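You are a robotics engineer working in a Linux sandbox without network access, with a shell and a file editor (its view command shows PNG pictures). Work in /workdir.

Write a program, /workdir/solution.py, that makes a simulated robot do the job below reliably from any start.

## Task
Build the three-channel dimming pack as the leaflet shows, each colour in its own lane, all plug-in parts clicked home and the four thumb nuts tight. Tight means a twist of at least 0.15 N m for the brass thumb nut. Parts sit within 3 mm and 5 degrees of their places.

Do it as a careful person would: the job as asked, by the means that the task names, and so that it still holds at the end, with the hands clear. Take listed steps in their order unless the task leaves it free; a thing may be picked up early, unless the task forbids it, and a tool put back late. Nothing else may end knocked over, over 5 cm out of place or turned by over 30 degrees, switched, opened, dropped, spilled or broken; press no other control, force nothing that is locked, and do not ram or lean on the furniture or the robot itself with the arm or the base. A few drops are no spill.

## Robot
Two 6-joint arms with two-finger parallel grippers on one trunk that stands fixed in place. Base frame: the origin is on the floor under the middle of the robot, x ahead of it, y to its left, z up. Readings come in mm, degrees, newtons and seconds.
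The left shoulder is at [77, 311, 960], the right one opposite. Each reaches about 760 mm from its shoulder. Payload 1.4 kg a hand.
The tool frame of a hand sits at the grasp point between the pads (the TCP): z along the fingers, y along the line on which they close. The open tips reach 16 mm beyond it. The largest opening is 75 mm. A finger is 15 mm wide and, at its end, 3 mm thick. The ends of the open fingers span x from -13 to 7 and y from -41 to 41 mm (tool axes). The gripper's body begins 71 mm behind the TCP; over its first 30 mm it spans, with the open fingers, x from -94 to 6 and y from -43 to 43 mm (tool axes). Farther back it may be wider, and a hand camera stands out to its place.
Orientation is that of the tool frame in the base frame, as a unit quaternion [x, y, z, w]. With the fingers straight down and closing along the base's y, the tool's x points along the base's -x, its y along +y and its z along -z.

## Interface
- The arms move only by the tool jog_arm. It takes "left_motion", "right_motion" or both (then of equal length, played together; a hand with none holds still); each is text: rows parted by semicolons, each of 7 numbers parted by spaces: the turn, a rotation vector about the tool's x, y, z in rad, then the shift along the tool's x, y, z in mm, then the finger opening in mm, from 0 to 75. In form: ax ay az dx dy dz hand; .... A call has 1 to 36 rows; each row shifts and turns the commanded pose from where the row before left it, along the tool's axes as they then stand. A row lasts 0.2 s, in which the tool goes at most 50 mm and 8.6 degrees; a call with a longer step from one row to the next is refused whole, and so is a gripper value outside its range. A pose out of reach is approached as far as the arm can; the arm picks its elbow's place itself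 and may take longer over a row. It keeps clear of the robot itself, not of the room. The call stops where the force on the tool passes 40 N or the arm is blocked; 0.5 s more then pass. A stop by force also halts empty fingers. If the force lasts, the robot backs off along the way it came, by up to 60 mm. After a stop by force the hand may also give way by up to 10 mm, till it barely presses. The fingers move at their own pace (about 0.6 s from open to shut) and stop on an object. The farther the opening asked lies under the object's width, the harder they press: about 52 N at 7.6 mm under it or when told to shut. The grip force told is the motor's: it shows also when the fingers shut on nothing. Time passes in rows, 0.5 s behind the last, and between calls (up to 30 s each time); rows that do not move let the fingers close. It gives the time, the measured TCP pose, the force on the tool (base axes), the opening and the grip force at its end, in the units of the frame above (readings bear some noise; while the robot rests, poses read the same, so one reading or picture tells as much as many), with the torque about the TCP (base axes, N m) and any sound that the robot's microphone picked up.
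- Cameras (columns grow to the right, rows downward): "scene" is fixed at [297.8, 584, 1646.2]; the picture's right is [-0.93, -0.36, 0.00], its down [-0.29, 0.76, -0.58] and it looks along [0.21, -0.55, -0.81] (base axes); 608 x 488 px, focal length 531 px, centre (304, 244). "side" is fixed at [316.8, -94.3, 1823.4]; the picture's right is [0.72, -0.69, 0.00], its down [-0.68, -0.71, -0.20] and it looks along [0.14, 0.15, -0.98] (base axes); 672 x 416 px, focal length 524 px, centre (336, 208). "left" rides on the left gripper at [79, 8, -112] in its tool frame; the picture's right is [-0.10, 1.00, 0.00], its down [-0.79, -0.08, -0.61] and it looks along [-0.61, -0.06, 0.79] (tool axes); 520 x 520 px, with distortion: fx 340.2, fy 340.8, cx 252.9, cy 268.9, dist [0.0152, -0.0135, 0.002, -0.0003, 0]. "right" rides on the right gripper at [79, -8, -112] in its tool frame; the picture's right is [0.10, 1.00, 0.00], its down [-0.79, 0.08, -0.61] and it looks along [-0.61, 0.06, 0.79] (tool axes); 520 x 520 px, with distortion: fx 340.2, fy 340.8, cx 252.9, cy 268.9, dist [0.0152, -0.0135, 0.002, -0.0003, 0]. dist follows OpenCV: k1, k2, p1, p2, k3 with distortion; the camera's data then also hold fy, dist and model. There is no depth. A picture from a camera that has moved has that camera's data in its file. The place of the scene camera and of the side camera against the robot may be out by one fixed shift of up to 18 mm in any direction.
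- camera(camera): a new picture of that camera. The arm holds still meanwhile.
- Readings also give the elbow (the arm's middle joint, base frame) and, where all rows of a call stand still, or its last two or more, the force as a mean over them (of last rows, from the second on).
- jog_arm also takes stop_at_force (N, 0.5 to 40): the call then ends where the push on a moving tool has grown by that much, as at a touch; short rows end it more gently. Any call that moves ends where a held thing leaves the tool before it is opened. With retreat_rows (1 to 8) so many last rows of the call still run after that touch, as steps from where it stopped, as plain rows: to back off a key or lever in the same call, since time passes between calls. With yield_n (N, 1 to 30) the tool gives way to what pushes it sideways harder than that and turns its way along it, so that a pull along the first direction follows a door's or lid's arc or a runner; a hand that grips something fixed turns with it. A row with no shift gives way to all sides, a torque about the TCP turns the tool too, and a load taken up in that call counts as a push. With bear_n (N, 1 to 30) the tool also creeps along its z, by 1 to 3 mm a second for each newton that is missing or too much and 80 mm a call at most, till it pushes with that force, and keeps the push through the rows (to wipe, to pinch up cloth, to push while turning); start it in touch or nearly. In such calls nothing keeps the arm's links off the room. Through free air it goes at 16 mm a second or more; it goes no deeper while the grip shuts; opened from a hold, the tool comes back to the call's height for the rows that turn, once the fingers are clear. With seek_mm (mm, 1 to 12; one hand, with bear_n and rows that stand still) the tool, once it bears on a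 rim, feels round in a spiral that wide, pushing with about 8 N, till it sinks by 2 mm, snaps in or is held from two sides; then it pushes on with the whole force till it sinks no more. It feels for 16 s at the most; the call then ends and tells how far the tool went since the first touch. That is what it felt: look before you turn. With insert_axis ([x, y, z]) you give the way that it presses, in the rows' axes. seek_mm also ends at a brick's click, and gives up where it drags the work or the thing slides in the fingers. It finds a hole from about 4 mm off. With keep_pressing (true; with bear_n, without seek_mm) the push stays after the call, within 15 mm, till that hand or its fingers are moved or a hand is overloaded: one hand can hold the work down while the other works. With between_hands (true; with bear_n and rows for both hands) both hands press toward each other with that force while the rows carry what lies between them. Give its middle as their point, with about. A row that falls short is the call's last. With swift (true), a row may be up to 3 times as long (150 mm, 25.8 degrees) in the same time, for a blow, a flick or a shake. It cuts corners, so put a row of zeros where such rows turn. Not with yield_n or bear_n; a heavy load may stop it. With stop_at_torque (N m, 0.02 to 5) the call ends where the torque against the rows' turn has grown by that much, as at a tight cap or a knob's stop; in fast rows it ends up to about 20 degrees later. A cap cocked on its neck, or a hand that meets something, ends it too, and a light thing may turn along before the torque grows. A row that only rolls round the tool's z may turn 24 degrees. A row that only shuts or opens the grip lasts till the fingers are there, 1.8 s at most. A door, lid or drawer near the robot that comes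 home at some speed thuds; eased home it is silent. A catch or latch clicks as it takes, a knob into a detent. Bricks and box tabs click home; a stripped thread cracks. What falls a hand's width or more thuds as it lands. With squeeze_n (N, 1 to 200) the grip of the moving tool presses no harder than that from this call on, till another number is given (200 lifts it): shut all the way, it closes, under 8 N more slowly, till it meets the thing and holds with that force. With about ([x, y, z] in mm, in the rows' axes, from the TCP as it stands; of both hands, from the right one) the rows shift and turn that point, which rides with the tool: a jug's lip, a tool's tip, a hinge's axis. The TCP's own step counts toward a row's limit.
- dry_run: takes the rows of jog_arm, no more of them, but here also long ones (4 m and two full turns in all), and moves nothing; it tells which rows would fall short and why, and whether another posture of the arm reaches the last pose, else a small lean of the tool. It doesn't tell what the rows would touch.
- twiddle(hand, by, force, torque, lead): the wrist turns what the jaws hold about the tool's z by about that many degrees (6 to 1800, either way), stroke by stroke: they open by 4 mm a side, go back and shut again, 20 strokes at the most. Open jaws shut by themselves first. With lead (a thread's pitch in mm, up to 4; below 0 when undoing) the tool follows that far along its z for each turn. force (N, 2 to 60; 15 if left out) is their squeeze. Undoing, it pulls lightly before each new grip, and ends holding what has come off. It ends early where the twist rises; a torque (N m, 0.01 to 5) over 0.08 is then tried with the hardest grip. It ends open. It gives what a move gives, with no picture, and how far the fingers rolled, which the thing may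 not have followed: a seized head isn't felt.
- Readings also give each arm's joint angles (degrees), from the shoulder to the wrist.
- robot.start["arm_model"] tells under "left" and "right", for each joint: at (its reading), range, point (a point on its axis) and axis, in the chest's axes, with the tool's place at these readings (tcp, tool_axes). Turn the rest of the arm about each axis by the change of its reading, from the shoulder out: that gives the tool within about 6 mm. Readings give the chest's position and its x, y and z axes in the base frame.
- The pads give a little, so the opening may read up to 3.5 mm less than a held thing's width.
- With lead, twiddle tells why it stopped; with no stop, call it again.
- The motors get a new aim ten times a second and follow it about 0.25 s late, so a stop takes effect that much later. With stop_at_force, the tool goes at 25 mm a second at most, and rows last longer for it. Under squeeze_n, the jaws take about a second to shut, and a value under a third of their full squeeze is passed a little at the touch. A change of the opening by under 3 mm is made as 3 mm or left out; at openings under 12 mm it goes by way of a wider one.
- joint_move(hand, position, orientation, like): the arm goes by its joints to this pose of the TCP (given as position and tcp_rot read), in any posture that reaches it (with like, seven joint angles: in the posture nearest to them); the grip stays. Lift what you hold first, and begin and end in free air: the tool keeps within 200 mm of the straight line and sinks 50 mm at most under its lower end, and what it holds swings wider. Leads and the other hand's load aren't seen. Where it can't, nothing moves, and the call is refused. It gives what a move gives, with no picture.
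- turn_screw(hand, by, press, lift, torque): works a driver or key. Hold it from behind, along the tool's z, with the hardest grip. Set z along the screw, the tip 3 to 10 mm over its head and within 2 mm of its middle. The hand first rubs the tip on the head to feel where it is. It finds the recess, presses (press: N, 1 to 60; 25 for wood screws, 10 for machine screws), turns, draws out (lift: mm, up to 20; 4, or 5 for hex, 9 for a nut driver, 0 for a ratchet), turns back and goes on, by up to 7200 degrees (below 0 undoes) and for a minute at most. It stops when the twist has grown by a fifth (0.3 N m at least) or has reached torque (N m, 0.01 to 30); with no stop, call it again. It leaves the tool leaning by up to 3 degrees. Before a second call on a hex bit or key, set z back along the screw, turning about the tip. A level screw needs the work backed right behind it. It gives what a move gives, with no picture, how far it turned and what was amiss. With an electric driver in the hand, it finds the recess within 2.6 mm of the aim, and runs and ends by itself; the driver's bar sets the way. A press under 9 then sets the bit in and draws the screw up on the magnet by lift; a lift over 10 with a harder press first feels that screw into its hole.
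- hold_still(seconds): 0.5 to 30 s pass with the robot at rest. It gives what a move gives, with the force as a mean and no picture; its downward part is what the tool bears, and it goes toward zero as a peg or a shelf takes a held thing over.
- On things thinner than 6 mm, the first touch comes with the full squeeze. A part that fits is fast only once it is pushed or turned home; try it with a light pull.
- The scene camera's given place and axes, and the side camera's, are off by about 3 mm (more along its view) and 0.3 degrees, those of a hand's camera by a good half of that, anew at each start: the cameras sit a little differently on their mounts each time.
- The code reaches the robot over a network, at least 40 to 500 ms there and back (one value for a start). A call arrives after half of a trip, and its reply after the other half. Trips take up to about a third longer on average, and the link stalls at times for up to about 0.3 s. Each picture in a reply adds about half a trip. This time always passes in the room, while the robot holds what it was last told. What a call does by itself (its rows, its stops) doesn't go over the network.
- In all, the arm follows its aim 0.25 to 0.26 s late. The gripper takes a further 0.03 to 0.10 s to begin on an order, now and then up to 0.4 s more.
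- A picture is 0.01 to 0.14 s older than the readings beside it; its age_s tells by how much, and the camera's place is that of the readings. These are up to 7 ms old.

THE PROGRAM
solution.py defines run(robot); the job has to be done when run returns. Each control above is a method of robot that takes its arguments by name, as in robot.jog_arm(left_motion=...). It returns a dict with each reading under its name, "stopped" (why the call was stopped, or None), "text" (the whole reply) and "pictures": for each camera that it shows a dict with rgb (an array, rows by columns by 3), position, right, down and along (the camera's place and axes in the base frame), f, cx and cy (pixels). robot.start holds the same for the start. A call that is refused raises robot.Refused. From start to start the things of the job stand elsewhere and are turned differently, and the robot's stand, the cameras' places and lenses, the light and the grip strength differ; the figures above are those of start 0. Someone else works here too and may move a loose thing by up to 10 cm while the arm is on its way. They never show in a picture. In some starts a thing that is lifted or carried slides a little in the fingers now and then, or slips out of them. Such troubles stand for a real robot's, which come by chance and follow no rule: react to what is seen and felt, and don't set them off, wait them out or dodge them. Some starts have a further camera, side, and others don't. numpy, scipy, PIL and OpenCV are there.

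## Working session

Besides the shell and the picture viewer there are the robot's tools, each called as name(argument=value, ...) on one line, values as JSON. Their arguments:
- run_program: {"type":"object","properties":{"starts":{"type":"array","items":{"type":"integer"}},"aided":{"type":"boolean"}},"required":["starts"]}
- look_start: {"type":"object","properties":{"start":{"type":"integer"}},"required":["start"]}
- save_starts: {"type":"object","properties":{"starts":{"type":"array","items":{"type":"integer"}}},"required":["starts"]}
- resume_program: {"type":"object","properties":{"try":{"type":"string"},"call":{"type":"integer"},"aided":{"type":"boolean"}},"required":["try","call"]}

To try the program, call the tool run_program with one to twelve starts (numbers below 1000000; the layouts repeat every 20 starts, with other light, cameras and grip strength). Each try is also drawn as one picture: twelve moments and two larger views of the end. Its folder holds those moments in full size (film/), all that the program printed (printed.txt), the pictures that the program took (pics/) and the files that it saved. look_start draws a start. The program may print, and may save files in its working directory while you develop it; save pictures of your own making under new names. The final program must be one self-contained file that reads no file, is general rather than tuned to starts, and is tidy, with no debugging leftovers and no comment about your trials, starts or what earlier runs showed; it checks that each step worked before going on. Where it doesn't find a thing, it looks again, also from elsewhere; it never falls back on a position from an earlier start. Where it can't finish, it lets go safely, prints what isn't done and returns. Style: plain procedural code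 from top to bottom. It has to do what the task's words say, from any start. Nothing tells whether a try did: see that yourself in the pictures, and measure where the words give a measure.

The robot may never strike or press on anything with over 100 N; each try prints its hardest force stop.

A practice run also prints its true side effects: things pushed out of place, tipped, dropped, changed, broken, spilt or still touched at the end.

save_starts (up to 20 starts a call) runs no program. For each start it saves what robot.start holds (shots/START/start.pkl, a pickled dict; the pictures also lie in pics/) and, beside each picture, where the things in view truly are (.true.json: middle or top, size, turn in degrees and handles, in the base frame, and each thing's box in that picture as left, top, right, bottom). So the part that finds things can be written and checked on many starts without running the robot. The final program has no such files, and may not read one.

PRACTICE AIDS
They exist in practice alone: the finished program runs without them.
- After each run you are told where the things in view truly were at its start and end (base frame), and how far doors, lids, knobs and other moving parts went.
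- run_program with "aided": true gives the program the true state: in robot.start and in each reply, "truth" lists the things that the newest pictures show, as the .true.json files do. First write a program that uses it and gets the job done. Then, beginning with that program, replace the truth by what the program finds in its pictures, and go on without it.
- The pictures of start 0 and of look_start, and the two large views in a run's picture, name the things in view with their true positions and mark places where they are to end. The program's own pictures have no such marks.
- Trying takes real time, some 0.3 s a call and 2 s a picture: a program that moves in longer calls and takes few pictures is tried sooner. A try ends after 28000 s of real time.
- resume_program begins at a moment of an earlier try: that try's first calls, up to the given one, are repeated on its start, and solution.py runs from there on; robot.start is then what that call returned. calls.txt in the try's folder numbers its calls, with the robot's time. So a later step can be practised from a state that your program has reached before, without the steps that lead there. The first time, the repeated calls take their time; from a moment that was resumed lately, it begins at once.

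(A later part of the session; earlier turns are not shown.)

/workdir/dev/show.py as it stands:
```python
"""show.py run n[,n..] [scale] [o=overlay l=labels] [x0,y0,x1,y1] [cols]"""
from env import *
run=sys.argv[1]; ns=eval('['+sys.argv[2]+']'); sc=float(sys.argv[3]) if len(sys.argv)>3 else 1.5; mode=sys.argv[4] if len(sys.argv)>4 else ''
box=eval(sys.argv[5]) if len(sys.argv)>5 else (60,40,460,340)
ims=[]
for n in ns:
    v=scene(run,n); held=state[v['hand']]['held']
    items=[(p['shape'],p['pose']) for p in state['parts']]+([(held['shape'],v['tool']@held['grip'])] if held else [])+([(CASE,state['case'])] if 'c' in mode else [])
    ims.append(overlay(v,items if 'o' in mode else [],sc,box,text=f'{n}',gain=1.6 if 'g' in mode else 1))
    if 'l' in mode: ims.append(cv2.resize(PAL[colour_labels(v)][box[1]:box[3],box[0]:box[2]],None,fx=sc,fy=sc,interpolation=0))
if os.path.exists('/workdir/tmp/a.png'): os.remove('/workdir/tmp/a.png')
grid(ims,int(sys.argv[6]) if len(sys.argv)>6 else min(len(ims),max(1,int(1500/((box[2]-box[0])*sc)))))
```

run_program(starts=[140,141,142,145,147,149,150,151,152,153,159,143])

```text
start 140: the program ran to its end; ended at 2695 s after 1645 calls; force stops 0; side effects: none; picture: runs/043_start140/film.png
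truly, at the start (base frame, mm): black face plate middle [626.0, -253.0, 778.0], turned -90.0 degrees; white outlet module middle [659.0, 323.0, 767.0], turned -90.0 degrees; white outlet module middle [659.0, 253.0, 767.0], turned -90.0 degrees; white outlet module middle [659.0, 183.0, 767.0], turned -90.0 degrees; yellow fuse middle [438.0, 337.0, 757.0], turned -103.0 degrees; yellow fuse middle [575.0, 227.0, 757.0], turned -4.0 degrees; yellow fuse middle [558.0, 192.0, 757.0], turned -33.0 degrees; red dimmer module middle [524.0, 253.0, 774.0], turned -90.0 degrees; green dimmer module middle [477.0, 67.0, 766.0], turned -111.0 degrees; blue dimmer module middle [577.0, 335.0, 766.0], turned 29.0 degrees; brass thumb nut middle [465.0, 394.0, 752.0], turned 0.0 degrees; brass thumb nut middle [396.0, 158.0, 757.0], turned 123.0 degrees; brass thumb nut middle [484.0, 193.0, 757.0], turned -63.0 degrees; brass thumb nut middle [382.0, 202.0, 746.0], turned -27.0 degrees; red lamp lens middle [494.0, -311.0, 758.0], turned 68.0 degrees; green lamp lens middle [426.0, -346.0, 758.0], turned -166.0 degrees
truly, at the end (base frame, mm): black face plate middle [597.0, 15.0, 802.0], turned -89.0 degrees; white outlet module middle [636.0, -46.0, 777.0], turned -88.0 degrees; white outlet module middle [634.0, 16.0, 776.0], turned -89.0 degrees; white outlet module middle [633.0, 78.0, 776.0], turned -88.0 degrees; yellow fuse middle [600.0, -47.0, 771.0], turned 92.0 degrees; yellow fuse middle [598.0, 15.0, 771.0], turned 92.0 degrees; yellow fuse middle [597.0, 77.0, 771.0], turned 92.0 degrees; red dimmer module middle [561.0, 76.0, 783.0], turned -88.0 degrees; green dimmer module middle [563.0, 14.0, 783.0], turned -88.0 degrees; blue dimmer module middle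 [564.0, -48.0, 783.0], turned 92.0 degrees; brass thumb nut middle [547.0, -90.0, 796.0], turned 31.0 degrees; brass thumb nut middle [653.0, -87.0, 796.0], turned 14.0 degrees; brass thumb nut middle [647.0, 119.0, 796.0], turned -60.0 degrees; brass thumb nut middle [542.0, 116.0, 796.0], turned -6.0 degrees; red lamp lens middle [597.0, 77.0, 797.0], turned 112.0 degrees; green lamp lens middle [598.0, 15.0, 797.0], turned 131.0 degrees
Setback: the right arm was stopped: stopped in row 6 (right hand): the held thing left the tool; the commanded pose is now the measured one

start 141: the program ran to its end; ended at 2870 s after 1678 calls; force stops 0; side effects: none; picture: runs/043_start141/film.png
truly, at the start (base frame, mm): black face plate middle [476.0, -253.0, 778.0], turned -90.0 degrees; white outlet module middle [509.0, 323.0, 767.0], turned -90.0 degrees; white outlet module middle [509.0, 253.0, 767.0], turned -90.0 degrees; white outlet module middle [330.0, 84.0, 767.0], turned 33.0 degrees; yellow fuse middle [317.0, 319.0, 757.0], turned 120.0 degrees; yellow fuse middle [328.0, 38.0, 757.0], turned 0.0 degrees; yellow fuse middle [443.0, 158.0, 757.0], turned -139.0 degrees; red dimmer module middle [510.0, 173.0, 766.0], turned 117.0 degrees; green dimmer module middle [401.0, 197.0, 766.0], turned 106.0 degrees; blue dimmer module middle [219.0, 326.0, 760.0], turned -162.0 degrees; brass thumb nut middle [436.0, 397.0, 752.0], turned -1.0 degrees; brass thumb nut middle [231.0, 173.0, 746.0], turned -158.0 degrees; brass thumb nut middle [214.0, 234.0, 746.0], turned -50.0 degrees; brass thumb nut middle [304.0, 187.0, 757.0], turned 67.0 degrees; red lamp lens middle [359.0, -228.0, 758.0], turned -153.0 degrees; green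 lamp lens middle [383.0, -364.0, 758.0], turned 31.0 degrees
truly, at the end (base frame, mm): black face plate middle [452.0, 11.0, 802.0], turned -89.0 degrees; white outlet module middle [489.0, -50.0, 777.0], turned -89.0 degrees; white outlet module middle [488.0, 12.0, 776.0], turned -89.0 degrees; white outlet module middle [487.0, 74.0, 776.0], turned -89.0 degrees; yellow fuse middle [453.0, -51.0, 771.0], turned -89.0 degrees; yellow fuse middle [451.0, 73.0, 771.0], turned 91.0 degrees; yellow fuse middle [452.0, 11.0, 771.0], turned -89.0 degrees; red dimmer module middle [415.0, 72.0, 783.0], turned -89.0 degrees; green dimmer module middle [416.0, 10.0, 783.0], turned 91.0 degrees; blue dimmer module middle [417.0, -52.0, 783.0], turned -89.0 degrees; brass thumb nut middle [400.0, -93.0, 796.0], turned -145.0 degrees; brass thumb nut middle [506.0, -91.0, 796.0], turned -14.0 degrees; brass thumb nut middle [396.0, 113.0, 796.0], turned -127.0 degrees; brass thumb nut middle [502.0, 115.0, 796.0], turned 119.0 degrees; red lamp lens middle [452.0, 73.0, 797.0], turned -9.0 degrees; green lamp lens middle [453.0, 11.0, 797.0], turned -31.0 degrees
Setback: the fuse is no longer there
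Setback: the fingers missed the dimmer

start 142: the program ran to its end; ended at 2571 s after 1644 calls; force stops 2, the hardest at 40 N; side effects: none; picture: runs/043_start142/film.png
truly, at the start (base frame, mm): black face plate middle [576.0, -403.0, 778.0], turned -90.0 degrees; white outlet module middle [571.0, 175.0, 767.0], turned 96.0 degrees; white outlet module middle [618.0, 33.0, 767.0], turned 131.0 degrees; white outlet module middle [551.0, 35.0, 767.0], turned 139.0 degrees; yellow fuse middle [533.0, 157.0, 757.0], turned 87.0 degrees; yellow fuse middle [424.0, -70.0, 757.0], turned -180.0 degrees; yellow fuse middle [488.0, 4.0, 757.0], turned 86.0 degrees; red dimmer module middle [477.0, 53.0, 766.0], turned -106.0 degrees; green dimmer module middle [394.0, -119.0, 766.0], turned -179.0 degrees; blue dimmer module middle [433.0, 245.0, 761.0], turned 104.0 degrees; brass thumb nut middle [373.0, 198.0, 757.0], turned -172.0 degrees; brass thumb nut middle [388.0, 146.0, 757.0], turned -54.0 degrees; brass thumb nut middle [366.0, 23.0, 757.0], turned -46.0 degrees; brass thumb nut middle [334.0, 125.0, 749.0], turned -172.0 degrees; red lamp lens middle [419.0, -415.0, 758.0], turned 126.0 degrees; green lamp lens middle [378.0, -463.0, 758.0], turned 93.0 degrees
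truly, at the end (base frame, mm): black face plate middle [570.0, -144.0, 802.0], turned -90.0 degrees; white outlet module middle [607.0, -206.0, 777.0], turned -90.0 degrees; white outlet module middle [607.0, -144.0, 777.0], turned 90.0 degrees; white outlet module middle [607.0, -82.0, 777.0], turned 90.0 degrees; yellow fuse middle [571.0, -206.0, 771.0], turned -91.0 degrees; yellow fuse middle [571.0, -82.0, 771.0], turned -90.0 degrees; yellow fuse middle [571.0, -144.0, 771.0], turned -90.0 degrees; red dimmer module middle [535.0, -82.0, 783.0], turned 90.0 degrees; green dimmer module middle [535.0, -144.0, 783.0], turned 90.0 degrees; blue dimmer module middle [535.0, -206.0, 783.0], turned 89.0 degrees; brass thumb nut middle [517.0, -247.0, 796.0], turned -47.0 degrees; brass thumb nut middle [517.0, -41.0, 796.0], turned -12.0 degrees; brass thumb nut middle [623.0, -41.0, 796.0], turned -25.0 degrees; brass thumb nut middle [623.0, -247.0, 796.0], turned 30.0 degrees; red lamp lens middle [571.0, -82.0, 797.0], turned -169.0 degrees; green lamp lens middle [571.0, -144.0, 797.0], turned -175.0 degrees
Setback: the right arm was stopped: stopped in row 5 (right hand): the held thing left the tool; the commanded pose is now the measured one
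Setback: the fingers missed the dimmer

start 145: the program ran to its end; ended at 2314 s after 1474 calls; force stops 1, the hardest at 40 N; side effects: none; picture: runs/043_start145/film.png
truly, at the start (base frame, mm): black face plate middle [476.0, -353.0, 778.0], turned -90.0 degrees; white outlet module middle [509.0, 223.0, 767.0], turned -90.0 degrees; white outlet module middle [509.0, 153.0, 767.0], turned -90.0 degrees; white outlet module middle [477.0, 90.0, 767.0], turned -157.0 degrees; yellow fuse middle [249.0, 223.0, 757.0], turned -3.0 degrees; yellow fuse middle [467.0, 190.0, 757.0], turned 100.0 degrees; yellow fuse middle [413.0, 103.0, 757.0], turned -127.0 degrees; red dimmer module middle [310.0, -101.0, 766.0], turned 158.0 degrees; green dimmer module middle [374.0, 83.0, 774.0], turned -90.0 degrees; blue dimmer module middle [418.0, 308.0, 754.0], turned -158.0 degrees; brass thumb nut middle [400.0, 208.0, 757.0], turned 28.0 degrees; brass thumb nut middle [250.0, 120.0, 757.0], turned 148.0 degrees; brass thumb nut middle [260.0, 36.0, 757.0], turned 72.0 degrees; brass thumb nut middle [307.0, 95.0, 757.0], turned -111.0 degrees; red lamp lens middle [299.0, -349.0, 758.0], turned -90.0 degrees; green lamp lens middle [291.0, -395.0, 758.0], turned -136.0 degrees
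truly, at the end (base frame, mm): black face plate middle [451.0, -92.0, 802.0], turned -90.0 degrees; white outlet module middle [489.0, -153.0, 777.0], turned -90.0 degrees; white outlet module middle [488.0, -91.0, 777.0], turned -90.0 degrees; white outlet module middle [487.0, -29.0, 777.0], turned -90.0 degrees; yellow fuse middle [453.0, -153.0, 771.0], turned -90.0 degrees; yellow fuse middle [452.0, -91.0, 771.0], turned 91.0 degrees; yellow fuse middle [452.0, -29.0, 771.0], turned 90.0 degrees; red dimmer module middle [416.0, -30.0, 783.0], turned -90.0 degrees; green dimmer module middle [416.0, -92.0, 783.0], turned -90.0 degrees; blue dimmer module middle [417.0, -154.0, 783.0], turned 90.0 degrees; brass thumb nut middle [399.0, -195.0, 796.0], turned 160.0 degrees; brass thumb nut middle [397.0, 11.0, 796.0], turned 81.0 degrees; brass thumb nut middle [505.0, -194.0, 796.0], turned 72.0 degrees; brass thumb nut middle [503.0, 12.0, 796.0], turned -35.0 degrees; red lamp lens middle [452.0, -30.0, 797.0], turned -12.0 degrees; green lamp lens middle [452.0, -92.0, 797.0], turned -65.0 degrees

start 147: the program ran to its end; ended at 2605 s after 1616 calls; force stops 0; side effects: none; picture: runs/043_start147/film.png
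truly, at the start (base frame, mm): black face plate middle [476.0, -303.0, 778.0], turned -90.0 degrees; white outlet module middle [548.0, 100.0, 767.0], turned 170.0 degrees; white outlet module middle [485.0, 130.0, 767.0], turned 27.0 degrees; white outlet module middle [311.0, -17.0, 767.0], turned -63.0 degrees; yellow fuse middle [308.0, 320.0, 757.0], turned -107.0 degrees; yellow fuse middle [408.0, 120.0, 757.0], turned 88.0 degrees; yellow fuse middle [402.0, 184.0, 757.0], turned -60.0 degrees; red dimmer module middle [316.0, 44.0, 766.0], turned 163.0 degrees; green dimmer module middle [374.0, 133.0, 774.0], turned -90.0 degrees; blue dimmer module middle [404.0, 320.0, 766.0], turned 75.0 degrees; brass thumb nut middle [335.0, 262.0, 757.0], turned 86.0 degrees; brass thumb nut middle [233.0, 64.0, 749.0], turned 131.0 degrees; brass thumb nut middle [231.0, 243.0, 746.0], turned -108.0 degrees; brass thumb nut middle [273.0, 135.0, 757.0], turned -1.0 degrees; red lamp lens middle [287.0, -283.0, 758.0], turned -179.0 degrees; green lamp lens middle [299.0, -361.0, 758.0], turned -90.0 degrees
truly, at the end (base frame, mm): black face plate middle [444.0, -40.0, 802.0], turned -90.0 degrees; white outlet module middle [481.0, 22.0, 777.0], turned -90.0 degrees; white outlet module middle [480.0, -102.0, 776.0], turned 90.0 degrees; white outlet module middle [480.0, -40.0, 776.0], turned -90.0 degrees; yellow fuse middle [444.0, -102.0, 771.0], turned 90.0 degrees; yellow fuse middle [445.0, 22.0, 771.0], turned -90.0 degrees; red dimmer module middle [409.0, 22.0, 783.0], turned 89.0 degrees; green dimmer module middle [408.0, -40.0, 783.0], turned -90.0 degrees; blue dimmer module middle [408.0, -102.0, 783.0], turned -90.0 degrees; brass thumb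 nut middle [391.0, 63.0, 796.0], turned 139.0 degrees; brass thumb nut middle [496.0, -143.0, 796.0], turned -168.0 degrees; brass thumb nut middle [390.0, -143.0, 796.0], turned -65.0 degrees; brass thumb nut middle [497.0, 63.0, 796.0], turned -35.0 degrees; red lamp lens middle [445.0, 22.0, 797.0], turned -79.0 degrees; green lamp lens middle [445.0, -40.0, 797.0], turned 165.0 degrees; blue lamp lens middle [445.0, -102.0, 797.0], turned 124.0 degrees

start 149: the program ran to its end; ended at 2651 s after 1669 calls; force stops 1, the hardest at 40 N; side effects: none; picture: runs/043_start149/film.png
truly, at the start (base frame, mm): black face plate middle [476.0, -353.0, 778.0], turned -90.0 degrees; white outlet module middle [604.0, 226.0, 757.0], turned 1.0 degrees; white outlet module middle [386.0, 64.0, 767.0], turned 49.0 degrees; white outlet module middle [508.0, 57.0, 767.0], turned 174.0 degrees; yellow fuse middle [342.0, 298.0, 746.0], turned 161.0 degrees; yellow fuse middle [519.0, 107.0, 757.0], turned -41.0 degrees; yellow fuse middle [457.0, 95.0, 757.0], turned -52.0 degrees; red dimmer module middle [398.0, 168.0, 766.0], turned -170.0 degrees; green dimmer module middle [286.0, -99.0, 766.0], turned -62.0 degrees; blue dimmer module middle [225.0, 288.0, 756.0], turned 178.0 degrees; brass thumb nut middle [496.0, 293.0, 749.0], turned -108.0 degrees; brass thumb nut middle [235.0, 140.0, 751.0], turned -59.0 degrees; brass thumb nut middle [274.0, 186.0, 757.0], turned 96.0 degrees; brass thumb nut middle [329.0, 100.0, 757.0], turned -164.0 degrees; red lamp lens middle [275.0, -470.0, 758.0], turned 152.0 degrees; green lamp lens middle [314.0, -398.0, 758.0], turned -81.0 degrees
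truly, at the end (base frame, mm): black face plate middle [449.0, -91.0, 802.0], turned -90.0 degrees; white outlet module middle [485.0, -153.0, 776.0], turned 90.0 degrees; white outlet module middle [485.0, -29.0, 777.0], turned -90.0 degrees; white outlet module middle [485.0, -91.0, 777.0], turned 90.0 degrees; yellow fuse middle [449.0, -153.0, 771.0], turned -90.0 degrees; yellow fuse middle [449.0, -91.0, 771.0], turned -90.0 degrees; yellow fuse middle [449.0, -30.0, 772.0], turned -90.0 degrees; red dimmer module middle [413.0, -30.0, 783.0], turned -90.0 degrees; green dimmer module middle [413.0, -92.0, 783.0], turned -90.0 degrees; blue dimmer module middle [413.0, -154.0, 783.0], turned -90.0 degrees; brass thumb nut middle [395.0, -195.0, 796.0], turned 49.0 degrees; brass thumb nut middle [501.0, -194.0, 796.0], turned 88.0 degrees; brass thumb nut middle [395.0, 11.0, 796.0], turned 126.0 degrees; brass thumb nut middle [501.0, 12.0, 796.0], turned -132.0 degrees; red lamp lens middle [449.0, -29.0, 797.0], turned -99.0 degrees; green lamp lens middle [450.0, -91.0, 797.0], turned -14.0 degrees
Setback: the fingers missed the dimmer
Setback: the left arm fell short of its goal

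start 150: the program ran to its end; ended at 2658 s after 1622 calls; force stops 1, the hardest at 40 N; side effects: none; picture: runs/043_start150/film.png
truly, at the start (base frame, mm): black face plate middle [576.0, -403.0, 778.0], turned -90.0 degrees; white outlet module middle [609.0, 173.0, 767.0], turned -90.0 degrees; white outlet module middle [389.0, -61.0, 767.0], turned -73.0 degrees; white outlet module middle [609.0, 33.0, 767.0], turned -90.0 degrees; yellow fuse middle [666.0, 243.0, 751.0], turned -100.0 degrees; yellow fuse middle [565.0, 27.0, 757.0], turned 65.0 degrees; yellow fuse middle [512.0, 71.0, 757.0], turned -107.0 degrees; red dimmer module middle [490.0, 133.0, 766.0], turned -61.0 degrees; green dimmer module middle [561.0, 130.0, 766.0], turned 6.0 degrees; blue dimmer module middle [478.0, 264.0, 763.0], turned 28.0 degrees; brass thumb nut middle [362.0, 184.0, 757.0], turned -122.0 degrees; brass thumb nut middle [336.0, -38.0, 751.0], turned -89.0 degrees; brass thumb nut middle [363.0, 48.0, 757.0], turned -65.0 degrees; brass thumb nut middle [345.0, 100.0, 757.0], turned -146.0 degrees; red lamp lens middle [422.0, -425.0, 758.0], turned -10.0 degrees; green lamp lens middle [432.0, -517.0, 758.0], turned -91.0 degrees
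truly, at the end (base frame, mm): black face plate middle [578.0, -142.0, 802.0], turned -92.0 degrees; white outlet module middle [613.0, -205.0, 776.0], turned -93.0 degrees; white outlet module middle [618.0, -82.0, 776.0], turned -93.0 degrees; white outlet module middle [615.0, -143.0, 776.0], turned 88.0 degrees; yellow fuse middle [577.0, -204.0, 771.0], turned -93.0 degrees; yellow fuse middle [579.0, -142.0, 771.0], turned -92.0 degrees; yellow fuse middle [582.0, -80.0, 771.0], turned -93.0 degrees; red dimmer module middle [546.0, -79.0, 783.0], turned -92.0 degrees; green dimmer module middle [543.0, -141.0, 783.0], turned -93.0 degrees; blue dimmer module middle [541.0, -203.0, 783.0], turned 87.0 degrees; brass thumb nut middle [521.0, -243.0, 796.0], turned -128.0 degrees; brass thumb nut middle [635.0, -41.0, 796.0], turned -19.0 degrees; brass thumb nut middle [627.0, -247.0, 796.0], turned -25.0 degrees; brass thumb nut middle [529.0, -37.0, 796.0], turned -58.0 degrees; red lamp lens middle [581.0, -80.0, 797.0], turned 13.0 degrees; green lamp lens middle [579.0, -142.0, 797.0], turned -6.0 degrees
Setback: the case did not follow

start 151: the program ran to its end; ended at 2464 s after 1446 calls; force stops 0; side effects: none; picture: runs/043_start151/film.png
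truly, at the start (base frame, mm): black face plate middle [576.0, -253.0, 778.0], turned -90.0 degrees; white outlet module middle [609.0, 323.0, 767.0], turned -90.0 degrees; white outlet module middle [609.0, 253.0, 767.0], turned -90.0 degrees; white outlet module middle [609.0, 183.0, 767.0], turned -90.0 degrees; yellow fuse middle [498.0, 380.0, 757.0], turned -74.0 degrees; yellow fuse middle [563.0, 241.0, 757.0], turned 39.0 degrees; yellow fuse middle [492.0, 205.0, 757.0], turned -169.0 degrees; red dimmer module middle [502.0, 274.0, 766.0], turned 164.0 degrees; green dimmer module middle [388.0, 55.0, 766.0], turned 18.0 degrees; blue dimmer module middle [385.0, 416.0, 763.0], turned -3.0 degrees; brass thumb nut middle [429.0, 368.0, 757.0], turned -42.0 degrees; brass thumb nut middle [348.0, 247.0, 757.0], turned 146.0 degrees; brass thumb nut middle [443.0, 216.0, 757.0], turned -159.0 degrees; brass thumb nut middle [388.0, 141.0, 757.0], turned -180.0 degrees; red lamp lens middle [476.0, -212.0, 758.0], turned 11.0 degrees; green lamp lens middle [373.0, -271.0, 758.0], turned 28.0 degrees
truly, at the end (base frame, mm): black face plate middle [544.0, 14.0, 802.0], turned -89.0 degrees; white outlet module middle [581.0, -47.0, 777.0], turned -89.0 degrees; white outlet module middle [581.0, 15.0, 777.0], turned -90.0 degrees; white outlet module middle [580.0, 77.0, 777.0], turned -89.0 degrees; yellow fuse middle [546.0, -47.0, 771.0], turned 91.0 degrees; yellow fuse middle [545.0, 15.0, 771.0], turned 91.0 degrees; yellow fuse middle [544.0, 77.0, 771.0], turned 91.0 degrees; red dimmer module middle [508.0, 77.0, 783.0], turned 91.0 degrees; blue dimmer module middle [510.0, -47.0, 783.0], turned -89.0 degrees; brass thumb nut middle [492.0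, -89.0, 796.0], turned 4.0 degrees; brass thumb nut middle [490.0, 117.0, 796.0], turned -164.0 degrees; brass thumb nut middle [598.0, -87.0, 796.0], turned -153.0 degrees; brass thumb nut middle [596.0, 119.0, 796.0], turned 160.0 degrees; red lamp lens middle [544.0, 76.0, 797.0], turned -176.0 degrees; green lamp lens middle [545.0, 14.0, 797.0], turned 44.0 degrees; blue lamp lens middle [546.0, -48.0, 797.0], turned 67.0 degrees

start 152: the program ran to its end; ended at 2705 s after 1488 calls; force stops 0; side effects: none; picture: runs/043_start152/film.png
truly, at the start (base frame, mm): black face plate middle [476.0, -353.0, 778.0], turned -90.0 degrees; white outlet module middle [457.0, 275.0, 767.0], turned 46.0 degrees; white outlet module middle [325.0, -7.0, 767.0], turned -98.0 degrees; white outlet module middle [509.0, 83.0, 767.0], turned -90.0 degrees; yellow fuse middle [348.0, 257.0, 757.0], turned 81.0 degrees; yellow fuse middle [444.0, 153.0, 762.0], turned -90.0 degrees; yellow fuse middle [444.0, 69.0, 757.0], turned -22.0 degrees; red dimmer module middle [364.0, 65.0, 766.0], turned -32.0 degrees; green dimmer module middle [306.0, -233.0, 766.0], turned -72.0 degrees; blue dimmer module middle [305.0, 268.0, 766.0], turned 90.0 degrees; brass thumb nut middle [279.0, -37.0, 757.0], turned -163.0 degrees; brass thumb nut middle [317.0, 57.0, 757.0], turned -48.0 degrees; brass thumb nut middle [255.0, 193.0, 757.0], turned 4.0 degrees; brass thumb nut middle [235.0, 87.0, 751.0], turned -104.0 degrees; red lamp lens middle [326.0, -361.0, 758.0], turned -110.0 degrees; green lamp lens middle [312.0, -310.0, 758.0], turned 61.0 degrees
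truly, at the end (base frame, mm): black face plate middle [447.0, -90.0, 802.0], turned -90.0 degrees; white outlet module middle [485.0, -152.0, 777.0], turned 91.0 degrees; white outlet module middle [484.0, -28.0, 777.0], turned -90.0 degrees; white outlet module middle [484.0, -90.0, 777.0], turned -89.0 degrees; yellow fuse middle [449.0, -152.0, 771.0], turned 90.0 degrees; yellow fuse middle [448.0, -90.0, 771.0], turned -89.0 degrees; yellow fuse middle [448.0, -28.0, 771.0], turned -90.0 degrees; red dimmer module middle [412.0, -28.0, 783.0], turned -90.0 degrees; green dimmer module middle [412.0, -90.0, 783.0], turned 90.0 degrees; blue dimmer module middle [413.0, -152.0, 783.0], turned 90.0 degrees; brass thumb nut middle [501.0, -193.0, 796.0], turned -52.0 degrees; brass thumb nut middle [500.0, 13.0, 796.0], turned 39.0 degrees; brass thumb nut middle [395.0, -193.0, 796.0], turned 104.0 degrees; brass thumb nut middle [394.0, 13.0, 796.0], turned -141.0 degrees; red lamp lens middle [448.0, -28.0, 797.0], turned -5.0 degrees; green lamp lens middle [448.0, -90.0, 797.0], turned 112.0 degrees

start 153: the program ran to its end; ended at 2218 s after 1361 calls; force stops 0; side effects: none; picture: runs/043_start153/film.png
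truly, at the start (base frame, mm): black face plate middle [426.0, -403.0, 778.0], turned -90.0 degrees; white outlet module middle [459.0, 173.0, 767.0], turned -90.0 degrees; white outlet module middle [459.0, 103.0, 767.0], turned -90.0 degrees; white outlet module middle [459.0, 33.0, 767.0], turned -90.0 degrees; yellow fuse middle [355.0, 227.0, 757.0], turned 40.0 degrees; yellow fuse middle [383.0, 140.0, 757.0], turned -10.0 degrees; yellow fuse middle [411.0, 55.0, 757.0], turned 158.0 degrees; red dimmer module middle [317.0, 127.0, 766.0], turned -148.0 degrees; green dimmer module middle [245.0, -95.0, 766.0], turned 173.0 degrees; blue dimmer module middle [235.0, 223.0, 766.0], turned 164.0 degrees; brass thumb nut middle [225.0, -147.0, 757.0], turned 123.0 degrees; brass thumb nut middle [277.0, -15.0, 757.0], turned -13.0 degrees; brass thumb nut middle [216.0, 63.0, 757.0], turned 56.0 degrees; brass thumb nut middle [199.0, 114.0, 757.0], turned 140.0 degrees; red lamp lens middle [277.0, -414.0, 758.0], turned 116.0 degrees; green lamp lens middle [315.0, -377.0, 758.0], turned 141.0 degrees
truly, at the end (base frame, mm): black face plate middle [397.0, -141.0, 802.0], turned -89.0 degrees; white outlet module middle [435.0, -202.0, 777.0], turned -89.0 degrees; white outlet module middle [434.0, -141.0, 777.0], turned -89.0 degrees; white outlet module middle [434.0, -79.0, 777.0], turned -90.0 degrees; yellow fuse middle [399.0, -203.0, 771.0], turned 90.0 degrees; yellow fuse middle [398.0, -141.0, 771.0], turned 90.0 degrees; yellow fuse middle [398.0, -79.0, 771.0], turned 90.0 degrees; red dimmer module middle [362.0, -79.0, 783.0], turned -90.0 degrees; green dimmer module middle [362.0, -141.0, 783.0], turned -90.0 degrees; blue dimmer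 module middle [363.0, -203.0, 783.0], turned 90.0 degrees; brass thumb nut middle [452.0, -243.0, 796.0], turned -50.0 degrees; brass thumb nut middle [449.0, -37.0, 796.0], turned -15.0 degrees; brass thumb nut middle [343.0, -39.0, 796.0], turned 105.0 degrees; brass thumb nut middle [346.0, -245.0, 796.0], turned -179.0 degrees; red lamp lens middle [397.0, -79.0, 797.0], turned 158.0 degrees; green lamp lens middle [398.0, -141.0, 797.0], turned -156.0 degrees

start 159: the program ran to its end; ended at 2449 s after 1567 calls; force stops 1, the hardest at 40 N; side effects: none; picture: runs/043_start159/film.png
truly, at the start (base frame, mm): black face plate middle [426.0, -253.0, 778.0], turned -90.0 degrees; white outlet module middle [459.0, 323.0, 767.0], turned -90.0 degrees; white outlet module middle [459.0, 253.0, 767.0], turned -90.0 degrees; white outlet module middle [425.0, 181.0, 767.0], turned -23.0 degrees; yellow fuse middle [228.0, 398.0, 751.0], turned 36.0 degrees; yellow fuse middle [241.0, 18.0, 757.0], turned -77.0 degrees; yellow fuse middle [254.0, 82.0, 757.0], turned 118.0 degrees; red dimmer module middle [363.0, 159.0, 766.0], turned -95.0 degrees; green dimmer module middle [392.0, 250.0, 766.0], turned -180.0 degrees; blue dimmer module middle [355.0, 347.0, 766.0], turned 116.0 degrees; brass thumb nut middle [184.0, 331.0, 749.0], turned -65.0 degrees; brass thumb nut middle [222.0, 130.0, 757.0], turned -124.0 degrees; brass thumb nut middle [292.0, 232.0, 757.0], turned -161.0 degrees; brass thumb nut middle [204.0, 204.0, 757.0], turned -115.0 degrees; red lamp lens middle [247.0, -218.0, 758.0], turned -28.0 degrees; green lamp lens middle [316.0, -356.0, 758.0], turned 50.0 degrees
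truly, at the end (base frame, mm): black face plate middle [400.0, 10.0, 802.0], turned -90.0 degrees; white outlet module middle [436.0, -52.0, 777.0], turned -89.0 degrees; white outlet module middle [436.0, 10.0, 776.0], turned -90.0 degrees; white outlet module middle [437.0, 72.0, 777.0], turned 90.0 degrees; yellow fuse middle [400.0, -52.0, 771.0], turned 90.0 degrees; yellow fuse middle [400.0, 10.0, 771.0], turned 90.0 degrees; yellow fuse middle [400.0, 72.0, 771.0], turned -90.0 degrees; red dimmer module middle [364.0, 72.0, 783.0], turned 90.0 degrees; green dimmer module middle [364.0, 10.0, 783.0], turned -90.0 degrees; blue dimmer module middle [364.0, -52.0, 783.0], turned -90.0 degrees; brass thumb nut middle [346.0, -93.0, 796.0], turned -44.0 degrees; brass thumb nut middle [452.0, -93.0, 796.0], turned -38.0 degrees; brass thumb nut middle [452.0, 113.0, 796.0], turned -51.0 degrees; brass thumb nut middle [346.0, 113.0, 796.0], turned -96.0 degrees; red lamp lens middle [401.0, 72.0, 797.0], turned -169.0 degrees; green lamp lens middle [401.0, 10.0, 797.0], turned 89.0 degrees
Setback: the fingers missed the nut

start 143: the program ran to its end; ended at 2848 s after 1549 calls; force stops 1, the hardest at 40 N; side effects: none; picture: runs/043_start143/film.png
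truly, at the start (base frame, mm): black face plate middle [576.0, -353.0, 778.0], turned -90.0 degrees; white outlet module middle [569.0, 231.0, 767.0], turned -160.0 degrees; white outlet module middle [480.0, 186.0, 767.0], turned -167.0 degrees; white outlet module middle [593.0, 74.0, 767.0], turned -170.0 degrees; yellow fuse middle [397.0, 223.0, 757.0], turned 36.0 degrees; yellow fuse middle [560.0, 127.0, 757.0], turned -76.0 degrees; yellow fuse middle [562.0, 185.0, 757.0], turned -108.0 degrees; red dimmer module middle [495.0, 103.0, 766.0], turned -60.0 degrees; green dimmer module middle [424.0, -48.0, 766.0], turned -40.0 degrees; blue dimmer module middle [307.0, 286.0, 763.0], turned 56.0 degrees; brass thumb nut middle [457.0, 245.0, 757.0], turned 176.0 degrees; brass thumb nut middle [347.0, 86.0, 757.0], turned 119.0 degrees; brass thumb nut middle [451.0, 11.0, 757.0], turned 40.0 degrees; brass thumb nut middle [330.0, 3.0, 746.0], turned -178.0 degrees; red lamp lens middle [375.0, -379.0, 758.0], turned -163.0 degrees; green lamp lens middle [420.0, -444.0, 758.0], turned 52.0 degrees
truly, at the end (base frame, mm): black face plate middle [543.0, -94.0, 802.0], turned -90.0 degrees; white outlet module middle [581.0, -156.0, 777.0], turned -90.0 degrees; white outlet module middle [580.0, -94.0, 777.0], turned 90.0 degrees; white outlet module middle [580.0, -32.0, 777.0], turned -90.0 degrees; yellow fuse middle [544.0, -94.0, 771.0], turned 90.0 degrees; yellow fuse middle [544.0, -32.0, 771.0], turned -90.0 degrees; yellow fuse middle [545.0, -156.0, 771.0], turned 90.0 degrees; red dimmer module middle [508.0, -32.0, 783.0], turned 90.0 degrees; green dimmer module middle [508.0, -94.0, 783.0], turned -90.0 degrees; blue dimmer module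 middle [508.0, -156.0, 783.0], turned 90.0 degrees; brass thumb nut middle [491.0, -197.0, 796.0], turned -20.0 degrees; brass thumb nut middle [489.0, 9.0, 796.0], turned 98.0 degrees; brass thumb nut middle [595.0, 9.0, 796.0], turned -128.0 degrees; brass thumb nut middle [597.0, -197.0, 796.0], turned 169.0 degrees; red lamp lens middle [544.0, -32.0, 797.0], turned -16.0 degrees; green lamp lens middle [544.0, -94.0, 797.0], turned 24.0 degrees
```

```bash
cd /workdir; grep "ALL DONE\|NOT DONE\|CRASH\|crack\|thud\|GONE\|TROUBLE\|force on the tool" runs/043_start*/log.txt | cut -c10-200; for s in 142 150; do echo "== $s"; tac runs/043_start$s/log.txt | awk '/DONE fit_part knob blue/{exit} {print}' | tac | cut -c1-170; done
```

```text
start140/log.txt:[1139 c780 v208] TROUBLE the right arm was stopped: stopped in row 6 (right hand): the held thing left the tool; the commanded pose is now the measured one
start140/log.txt:[2687 c1640 v422] ALL DONE
start141/log.txt:[710 c447 v127] TROUBLE the fuse is no longer there
start141/log.txt:[1228 c775 v215] TROUBLE the fingers missed the dimmer
start141/log.txt:[2862 c1673 v429] ALL DONE
start142/log.txt:[361 c253 v74]   !! jog_arm stopped in row 8 (right hand): the force on the tool passed its limit at 40 N (the readings are from after the stop); the commanded pose is now th
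start142/log.txt:stopped in row 8 (right hand): the force on the tool passed its limit at 40 N (the readings are from after the stop); the commanded pose is now the measured one
start142/log.txt:[704 c498 v132]   !! jog_arm stopped in row 4 (right hand): the force on the tool passed its limit at 40 N (the readings are from after the stop); the commanded pose is now t
start142/log.txt:stopped in row 4 (right hand): the force on the tool passed its limit at 40 N (the readings are from after the stop); the commanded pose is now the measured one
start142/log.txt:[929 c649 v166] TROUBLE the right arm was stopped: stopped in row 5 (right hand): the held thing left the tool; the commanded pose is now the measured one
start142/log.txt:[1152 c811 v215] TROUBLE the fingers missed the dimmer
start142/log.txt:[2564 c1639 v416] ALL DONE
start143/log.txt:[1112 c660 v174]   !! jog_arm stopped in row 5 (right hand): the force on the tool passed its limit at 40 N (the readings are from after the stop); the commanded pose is now 
start143/log.txt:stopped in row 5 (right hand): the force on the tool passed its limit at 40 N (the readings are from after the stop); the commanded pose is now the measured one
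start143/log.txt:[2840 c1544 v383] ALL DONE
start145/log.txt:[863 c608 v178]   !! jog_arm stopped in row 4 (right hand): the force on the tool passed its limit at 40 N (the readings are from after the stop); the commanded pose is now t
start145/log.txt:stopped in row 4 (right hand): the force on the tool passed its limit at 40 N (the readings are from after the stop); the commanded pose is now the measured one
start145/log.txt:[2307 c1469 v375] ALL DONE
start147/log.txt:[2597 c1611 v403] ALL DONE
start149/log.txt:[950 c647 v175]   !! jog_arm stopped in row 5 (right hand): the force on the tool passed its limit at 40 N (the readings are from after the stop); the commanded pose is now t
start149/log.txt:stopped in row 5 (right hand): the force on the tool passed its limit at 40 N (the readings are from after the stop); the commanded pose is now the measured one
start149/log.txt:[1132 c771 v202] TROUBLE the fingers missed the dimmer
start149/log.txt:[1232 c838 v227] TROUBLE the left arm fell short of its goal
start149/log.txt:[2645 c1664 v419] ALL DONE
start150/log.txt:[265 c172 v60]   !! jog_arm stopped in row 1 (left hand): the force on the tool passed its limit at 40 N (the readings are from after the stop); the commanded pose is now the
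start150/log.txt:[740 c488 v134]   GONE yellow nut [-13.2 238.5  -1. ] tilt 0 score 0.33 lead 0.17 marks 1.96 sunk 0.53
start150/log.txt:[2643 c1609 v398] TROUBLE the case did not follow
start150/log.txt:[2651 c1617 v399] ALL DONE
start151/log.txt:[2456 c1441 v361] ALL DONE
start152/log.txt:[2697 c1483 v369] ALL DONE
start153/log.txt:[2211 c1356 v365] ALL DONE
start159/log.txt:[1063 c761 v220]   !! jog_arm stopped in row 5 (right hand): the force on the tool passed its limit at 40 N (the readings are from after the stop); the commanded pose is now 
start159/log.txt:stopped in row 5 (right hand): the force on the tool passed its limit at 40 N (the readings are from after the stop); the commanded pose is now the measured one
start159/log.txt:stopped in row 5 (right hand): the force on the tool passed its limit at 40 N (the readings are from after the stop); the commanded pose is now the measured one
start159/log.txt:[1538 c1014 v275] TROUBLE the fingers missed the nut
start159/log.txt:[2441 c1562 v414] ALL DONE
== 142
[2522 c1603 v413]     anchor right [ 0.05 -0.07  0.05  0.08 -0.01 -0.04]
[2525 c1606 v414]     case match 0.82 n 332 [-1.91  0.92  0.02  0.16  0.3   0.1 ]
[2526 c1607 v414]     anchor right [-0.03 -0.12  0.04 -0.03 -0.03 -0.05]
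[2528 c1610 v415]     case match 0.96 n 248 [ 2.2   0.17  0.54  0.28  0.06 -0.18]
[2533 c1614 v415]     creep [-0.7  -0.95 -1.72  0.09  0.48  0.07]
[2537 c1617 v415]     creep [-0.04 -0.18  0.83  0.03 -0.03 -0.28]
[2538 c1618 v415]     shut 68.4
[2540 c1619 v415]     drag 9 of 129 F 3.9 L 8.6 [-7.32 -1.46  2.09 -0.51  1.42  0.29]
[2541 c1620 v415]     drag 13 of 129 F 5.3 L 7.9 [-12.05  -2.18   2.71  -0.95   2.25   1.21]
[2542 c1621 v415]     drag 19 of 129 F 6.5 L 7.3 [-9.46 -2.5   2.42 -1.06  1.58  1.18]
[2542 c1622 v415]   !! jog_arm stopped in row 3 (right hand): the arm was blocked; the commanded pose is now the measured one []
[2544 c1622 v415]     drag 24 of 129 F 5.5 L 7.3 [-11.4   -0.82   0.77  -0.97   2.63   1.24]
[2547 c1623 v415]     drag 31 of 129 F 6.5 L 6.6 [-8.61 -2.53  2.67 -1.19  1.5   1.21]
[2548 c1624 v415]     drag 46 of 129 F 6.6 L 6.0 [-1.22 -4.2   2.56 -1.08  0.14  0.38]
[2549 c1625 v415]     drag 57 of 129 F 7.3 L 5.4 [-5.13 -4.13  2.48 -1.07  0.99 -0.08]
[2550 c1626 v415]     drag 67 of 129 F 8.0 L 5.0 [-6.14 -3.9   2.16 -1.36  1.02  0.4 ]
[2551 c1627 v415]     drag 82 of 129 F 8.1 L 4.4 [-0.68 -4.05  2.43 -1.32 -0.2   0.12]
[2553 c1628 v415]     drag 98 of 129 F 8.1 L 3.8 [ 0.12 -5.36  2.44 -1.04 -0.5  -0.42]
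[2554 c1629 v415]     drag 108 of 129 F 8.8 L 3.3 [-5.91 -5.33  2.32 -1.23  0.7  -0.11]
[2555 c1630 v415]     drag 121 of 129 F 9.1 L 2.9 [-2.75 -5.29  2.09 -1.4   0.5   0.5 ]
[2555 c1631 v415]   !! jog_arm stopped in row 2 (right hand): the arm was blocked; the commanded pose is now the measured one []
[2556 c1631 v415]     drag 149 of 129 F 8.1 L 2.9 [16.71 -2.23  0.3  -0.83 -3.95 -0.14]
[2560 c1634 v415]     anchor right [ 0.08  0.25 -0.44 -0.12 -0.27 -0.05]
[2562 c1636 v415]     anchor right [ 0.    0.08  0.18 -0.21  0.01 -0.02]
[2564 c1639 v416]     case match 0.76 n 364 [-4.59  0.28  0.75  0.11  0.13 -0.05]
[2564 c1639 v416] HAULED [20.81 -2.92  0.    0.    0.   -0.16]
[2564 c1639 v416] CK 1639 DONE put_case_back  rss 272 cpu 96
[2564 c1639 v416] ALL DONE
[2571 c1644 v416] CK 1644 DONE withdraw  rss 272 cpu 96
== 150
[2602 c1575 v395]     anchor right [ 0.01 -0.01  0.03 -0.06 -0.07  0.11]
[2605 c1578 v396]     case match 0.85 n 337 [-1.5  -0.84 -0.11  0.09  0.24 -0.09]
[2606 c1579 v396]     anchor right [-0.02  0.03 -0.34  0.14 -0.07 -0.07]
[2609 c1582 v397]     case match 0.94 n 253 [ 2.44  1.1   0.23  0.07  0.09 -0.01]
[2614 c1586 v397]     creep [-0.38 -0.4  -1.07 -0.17  0.17  0.2 ]
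[2617 c1589 v397]     creep [-0.46 -0.65  0.4   0.3  -0.17 -0.19]
[2619 c1590 v397]     shut 68.5
[2621 c1591 v397]     drag 11 of 137 F 3.6 L 8.6 [-5.   -2.47  2.09 -0.54  0.53 -0.02]
[2622 c1592 v397]     drag 13 of 137 F 6.3 L 8.0 [-14.19  -2.91   2.43  -1.22   2.66   0.12]
[2624 c1593 v397]     drag 28 of 137 F 6.4 L 7.2 [-1.27 -2.49  2.89 -1.18 -0.06  0.52]
[2625 c1594 v397]     drag 50 of 137 F 5.6 L 6.4 [ 6.84 -1.37  3.15 -0.9  -2.18  0.57]
[2626 c1595 v397]     drag 62 of 137 F 6.1 L 5.4 [-4.02 -1.64  3.34 -0.83  0.2  -0.04]
[2627 c1596 v397]     drag 64 of 137 F 8.9 L 4.6 [-15.    -1.77   3.    -1.15   2.54  -0.23]
[2629 c1597 v397]     drag 109 of 137 F 5.3 L 3.4 [29.68 -2.17  4.21 -0.16 -6.81 -1.12]
[2630 c1598 v397]     drag 112 of 137 F 6.9 L 2.1 [-13.33  -2.06   4.24  -1.04   2.48  -1.1 ]
[2631 c1599 v397]     drag 113 of 137 F 9.8 L 0.9 [-15.13  -2.61   3.86  -1.14   2.84  -1.26]
[2633 c1600 v397]     drag 114 of 137 F 12.6 L 0.0 [-15.13  -3.3    3.58  -1.37   3.19  -1.06]
[2634 c1601 v397]     drag 115 of 137 F 15.4 L 0.0 [-14.94  -3.98   3.84  -1.39   3.08  -0.84]
[2636 c1602 v397]     drag 170 of 137 F 10.7 L 0.0 [38.94 -4.13  5.04  0.06 -8.45 -1.69]
[2641 c1606 v397]     anchor right [ 0.04  0.21 -0.44  0.09  0.1  -0.03]
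[2643 c1609 v398]     case match 0.42 n 391 [-5.59  1.39  1.31  0.34  2.24 -0.37]
[2643 c1609 v398]     case match 0.65 n 434 [-9.08  1.89  1.81  0.   -0.02 -0.45]
[2643 c1609 v398] HAULED [29.39 -1.79  0.    0.    0.   -2.36]
[2643 c1609 v398] TROUBLE the case did not follow
[2643 c1609 v398] CK 1609 trouble
[2649 c1614 v398]     anchor right [ 0.04  0.44 -0.93  0.64 -0.05 -0.16]
[2651 c1617 v399]     case match 0.20 n 330 [ 3.25 -1.59  0.93 -0.17  0.21  0.26]
[2651 c1617 v399]     case match 0.57 n 384 [-10.21  -3.07  -8.05  -0.64   1.3   -0.06]
[2651 c1617 v399] CK 1617 DONE put_case_back  rss 273 cpu 101
[2651 c1617 v399] ALL DONE
[2658 c1622 v399] CK 1622 DONE withdraw  rss 273 cpu 101
```

```bash
cd /workdir; for s in 100 102 110 101 105; do tac runs/039_start$s/log.txt | awk '/DONE fit_part knob blue/{exit} {print}' | tac | grep "drag\|BACK\|!!" | cut -c1-110; echo; done | head -70; cd dev; python3 show.py 043_start150 398,399 1 c; 
```

```text
[2469 c1688 v412]     drag 17 of 144 F 2.8 [1.23 6.18 2.23 0.74 0.25 0.98]
[2470 c1689 v412]     drag 28 of 144 F 3.5 [-5.44  4.85  1.81  0.68  0.9   0.61]
[2471 c1690 v412]     drag 36 of 144 F 4.4 [-7.81  3.95  2.11  0.81  1.15 -0.01]
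[2472 c1691 v412]     drag 45 of 144 F 5.3 [-7.09  2.97  1.79  1.09  1.2   0.13]
[2473 c1692 v412]     drag 59 of 144 F 5.5 [-2.48  2.77  1.94  0.99  0.11  0.51]
[2473 c1693 v412]   !! jog_arm stopped in row 3 (left hand): the arm was blocked; the commanded pose is now th
[2475 c1693 v412]     drag 75 of 144 F 4.5 [ 0.45  5.46 -0.83  1.09  0.11  0.55]
[2475 c1694 v412]   !! jog_arm stopped in row 10 (left hand): the arm was blocked; the commanded pose is now t
[2478 c1694 v412]     drag 94 of 144 F 3.5 [ 2.65 12.77 -1.25  1.26 -0.4   2.28]
[2481 c1695 v412]     drag 109 of 144 F 3.7 [-1.46 10.38  2.7   1.8   0.72  1.74]
[2482 c1696 v412]     drag 123 of 144 F 3.9 [-2.21  9.67  2.18  2.02  0.71  1.54]
[2482 c1697 v412]   !! jog_arm stopped in row 3 (left hand): the arm was blocked; the commanded pose is now th
[2484 c1697 v412]     drag 133 of 144 F 2.9 [-5.69  8.47 -0.91  2.29  0.96  1.43]
[2486 c1698 v412]     drag 140 of 144 F 3.9 [-8.02  8.27  2.17  2.37  1.57  1.55]
[2486 c1699 v412]   !! jog_arm stopped in row 2 (left hand): the arm was blocked; the commanded pose is now th
[2488 c1699 v412]     drag 138 of 144 F 2.9 [-10.49   8.97  -0.9    2.52   2.29   1.55]
[2496 c1707 v413] BACK [-8.75  8.27  0.    0.    0.    1.53]

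[2319 c1561 v390]     drag 7 of 132 F 4.1 [-9.34 -1.62  2.42 -0.56  1.55  0.38]
[2320 c1562 v390]     drag 9 of 132 F 5.8 [-13.86  -2.19   2.61  -0.82   2.49   0.78]
[2321 c1563 v390]     drag 33 of 132 F 4.8 [ 8.27 -3.04  3.39 -0.6  -2.08 -0.21]
[2322 c1564 v390]     drag 45 of 132 F 5.3 [-4.12 -3.19  3.7  -0.79  0.28  0.95]
[2323 c1565 v390]     drag 53 of 132 F 6.2 [-8.02 -2.91  3.93 -1.18  1.12  1.46]
[2324 c1566 v390]     drag 62 of 132 F 7.1 [-7.51 -2.46  4.14 -1.16  1.5   1.28]
[2325 c1567 v390]     drag 88 of 132 F 5.8 [10.79 -1.86  4.93 -1.05 -2.62  0.49]
[2327 c1568 v390]     drag 111 of 132 F 5.0 [ 6.54 -3.08  6.05 -0.91 -1.96  0.62]
[2328 c1569 v390]     drag 125 of 132 F 5.3 [-2.5  -2.73  6.15 -0.99 -0.3   1.38]
[2329 c1570 v390]     drag 132 of 132 F 5.8 [-4.21 -2.29  6.03 -1.    0.42  1.41]
[2336 c1577 v391] BACK [-3.41 -0.93  0.    0.    0.    1.5 ]

[2594 c1597 v402]     drag 15 of 135 F 3.2 [-1.39 -0.82  2.81 -0.74 -1.06  0.73]
[2595 c1598 v402]     drag 18 of 135 F 4.7 [-12.71  -1.44   2.84  -0.98   2.11   1.08]
[2596 c1599 v402]     drag 24 of 135 F 5.9 [-10.42  -1.36   2.91  -1.11   1.79   1.14]
[2598 c1600 v402]     drag 34 of 135 F 6.5 [-5.17 -0.65  3.36 -1.11  0.65  0.84]
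[2599 c1601 v402]     drag 62 of 135 F 5.1 [11.91 -0.19  3.27 -0.89 -2.87  0.29]
[2600 c1602 v402]     drag 80 of 135 F 4.9 [ 1.77 -0.64  3.61 -0.98 -1.26  0.94]
[2602 c1603 v402]     drag 94 of 135 F 5.2 [-2.43  0.18  3.58 -1.06 -0.4   0.85]
[2603 c1604 v402]     drag 107 of 135 F 5.6 [-3.11  0.9   4.74 -0.91  0.09  0.73]
[2604 c1605 v402]     drag 123 of 135 F 5.5 [ 0.37 -0.29  5.06 -0.98 -0.43  0.41]
[2606 c1606 v402]     drag 145 of 135 F 4.8 [ 5.76  0.62  4.42 -0.91 -2.    0.86]
[2614 c1613 v403] BACK [9.09 0.73 0.   0.   0.   0.61]


[2832 c1559 v400]     drag 8 of 34 F 4.0 [-8.49 -0.74  1.2  -0.49  1.59 -0.16]
[2833 c1560 v400]     drag 17 of 34 F 4.8 [-6.52 -1.21  0.82 -0.78  1.19  0.52]
[2834 c1561 v400]     drag 29 of 34 F 5.3 [-4.05 -1.06  0.65 -0.86  0.34  0.28]
[2836 c1562 v400]     drag 35 of 34 F 5.6 [-2.98 -0.66  0.52 -0.89  0.26 -0.22]
[2844 c1569 v401] BACK [-0.93 -0.25  0.    0.    0.    0.57]
```

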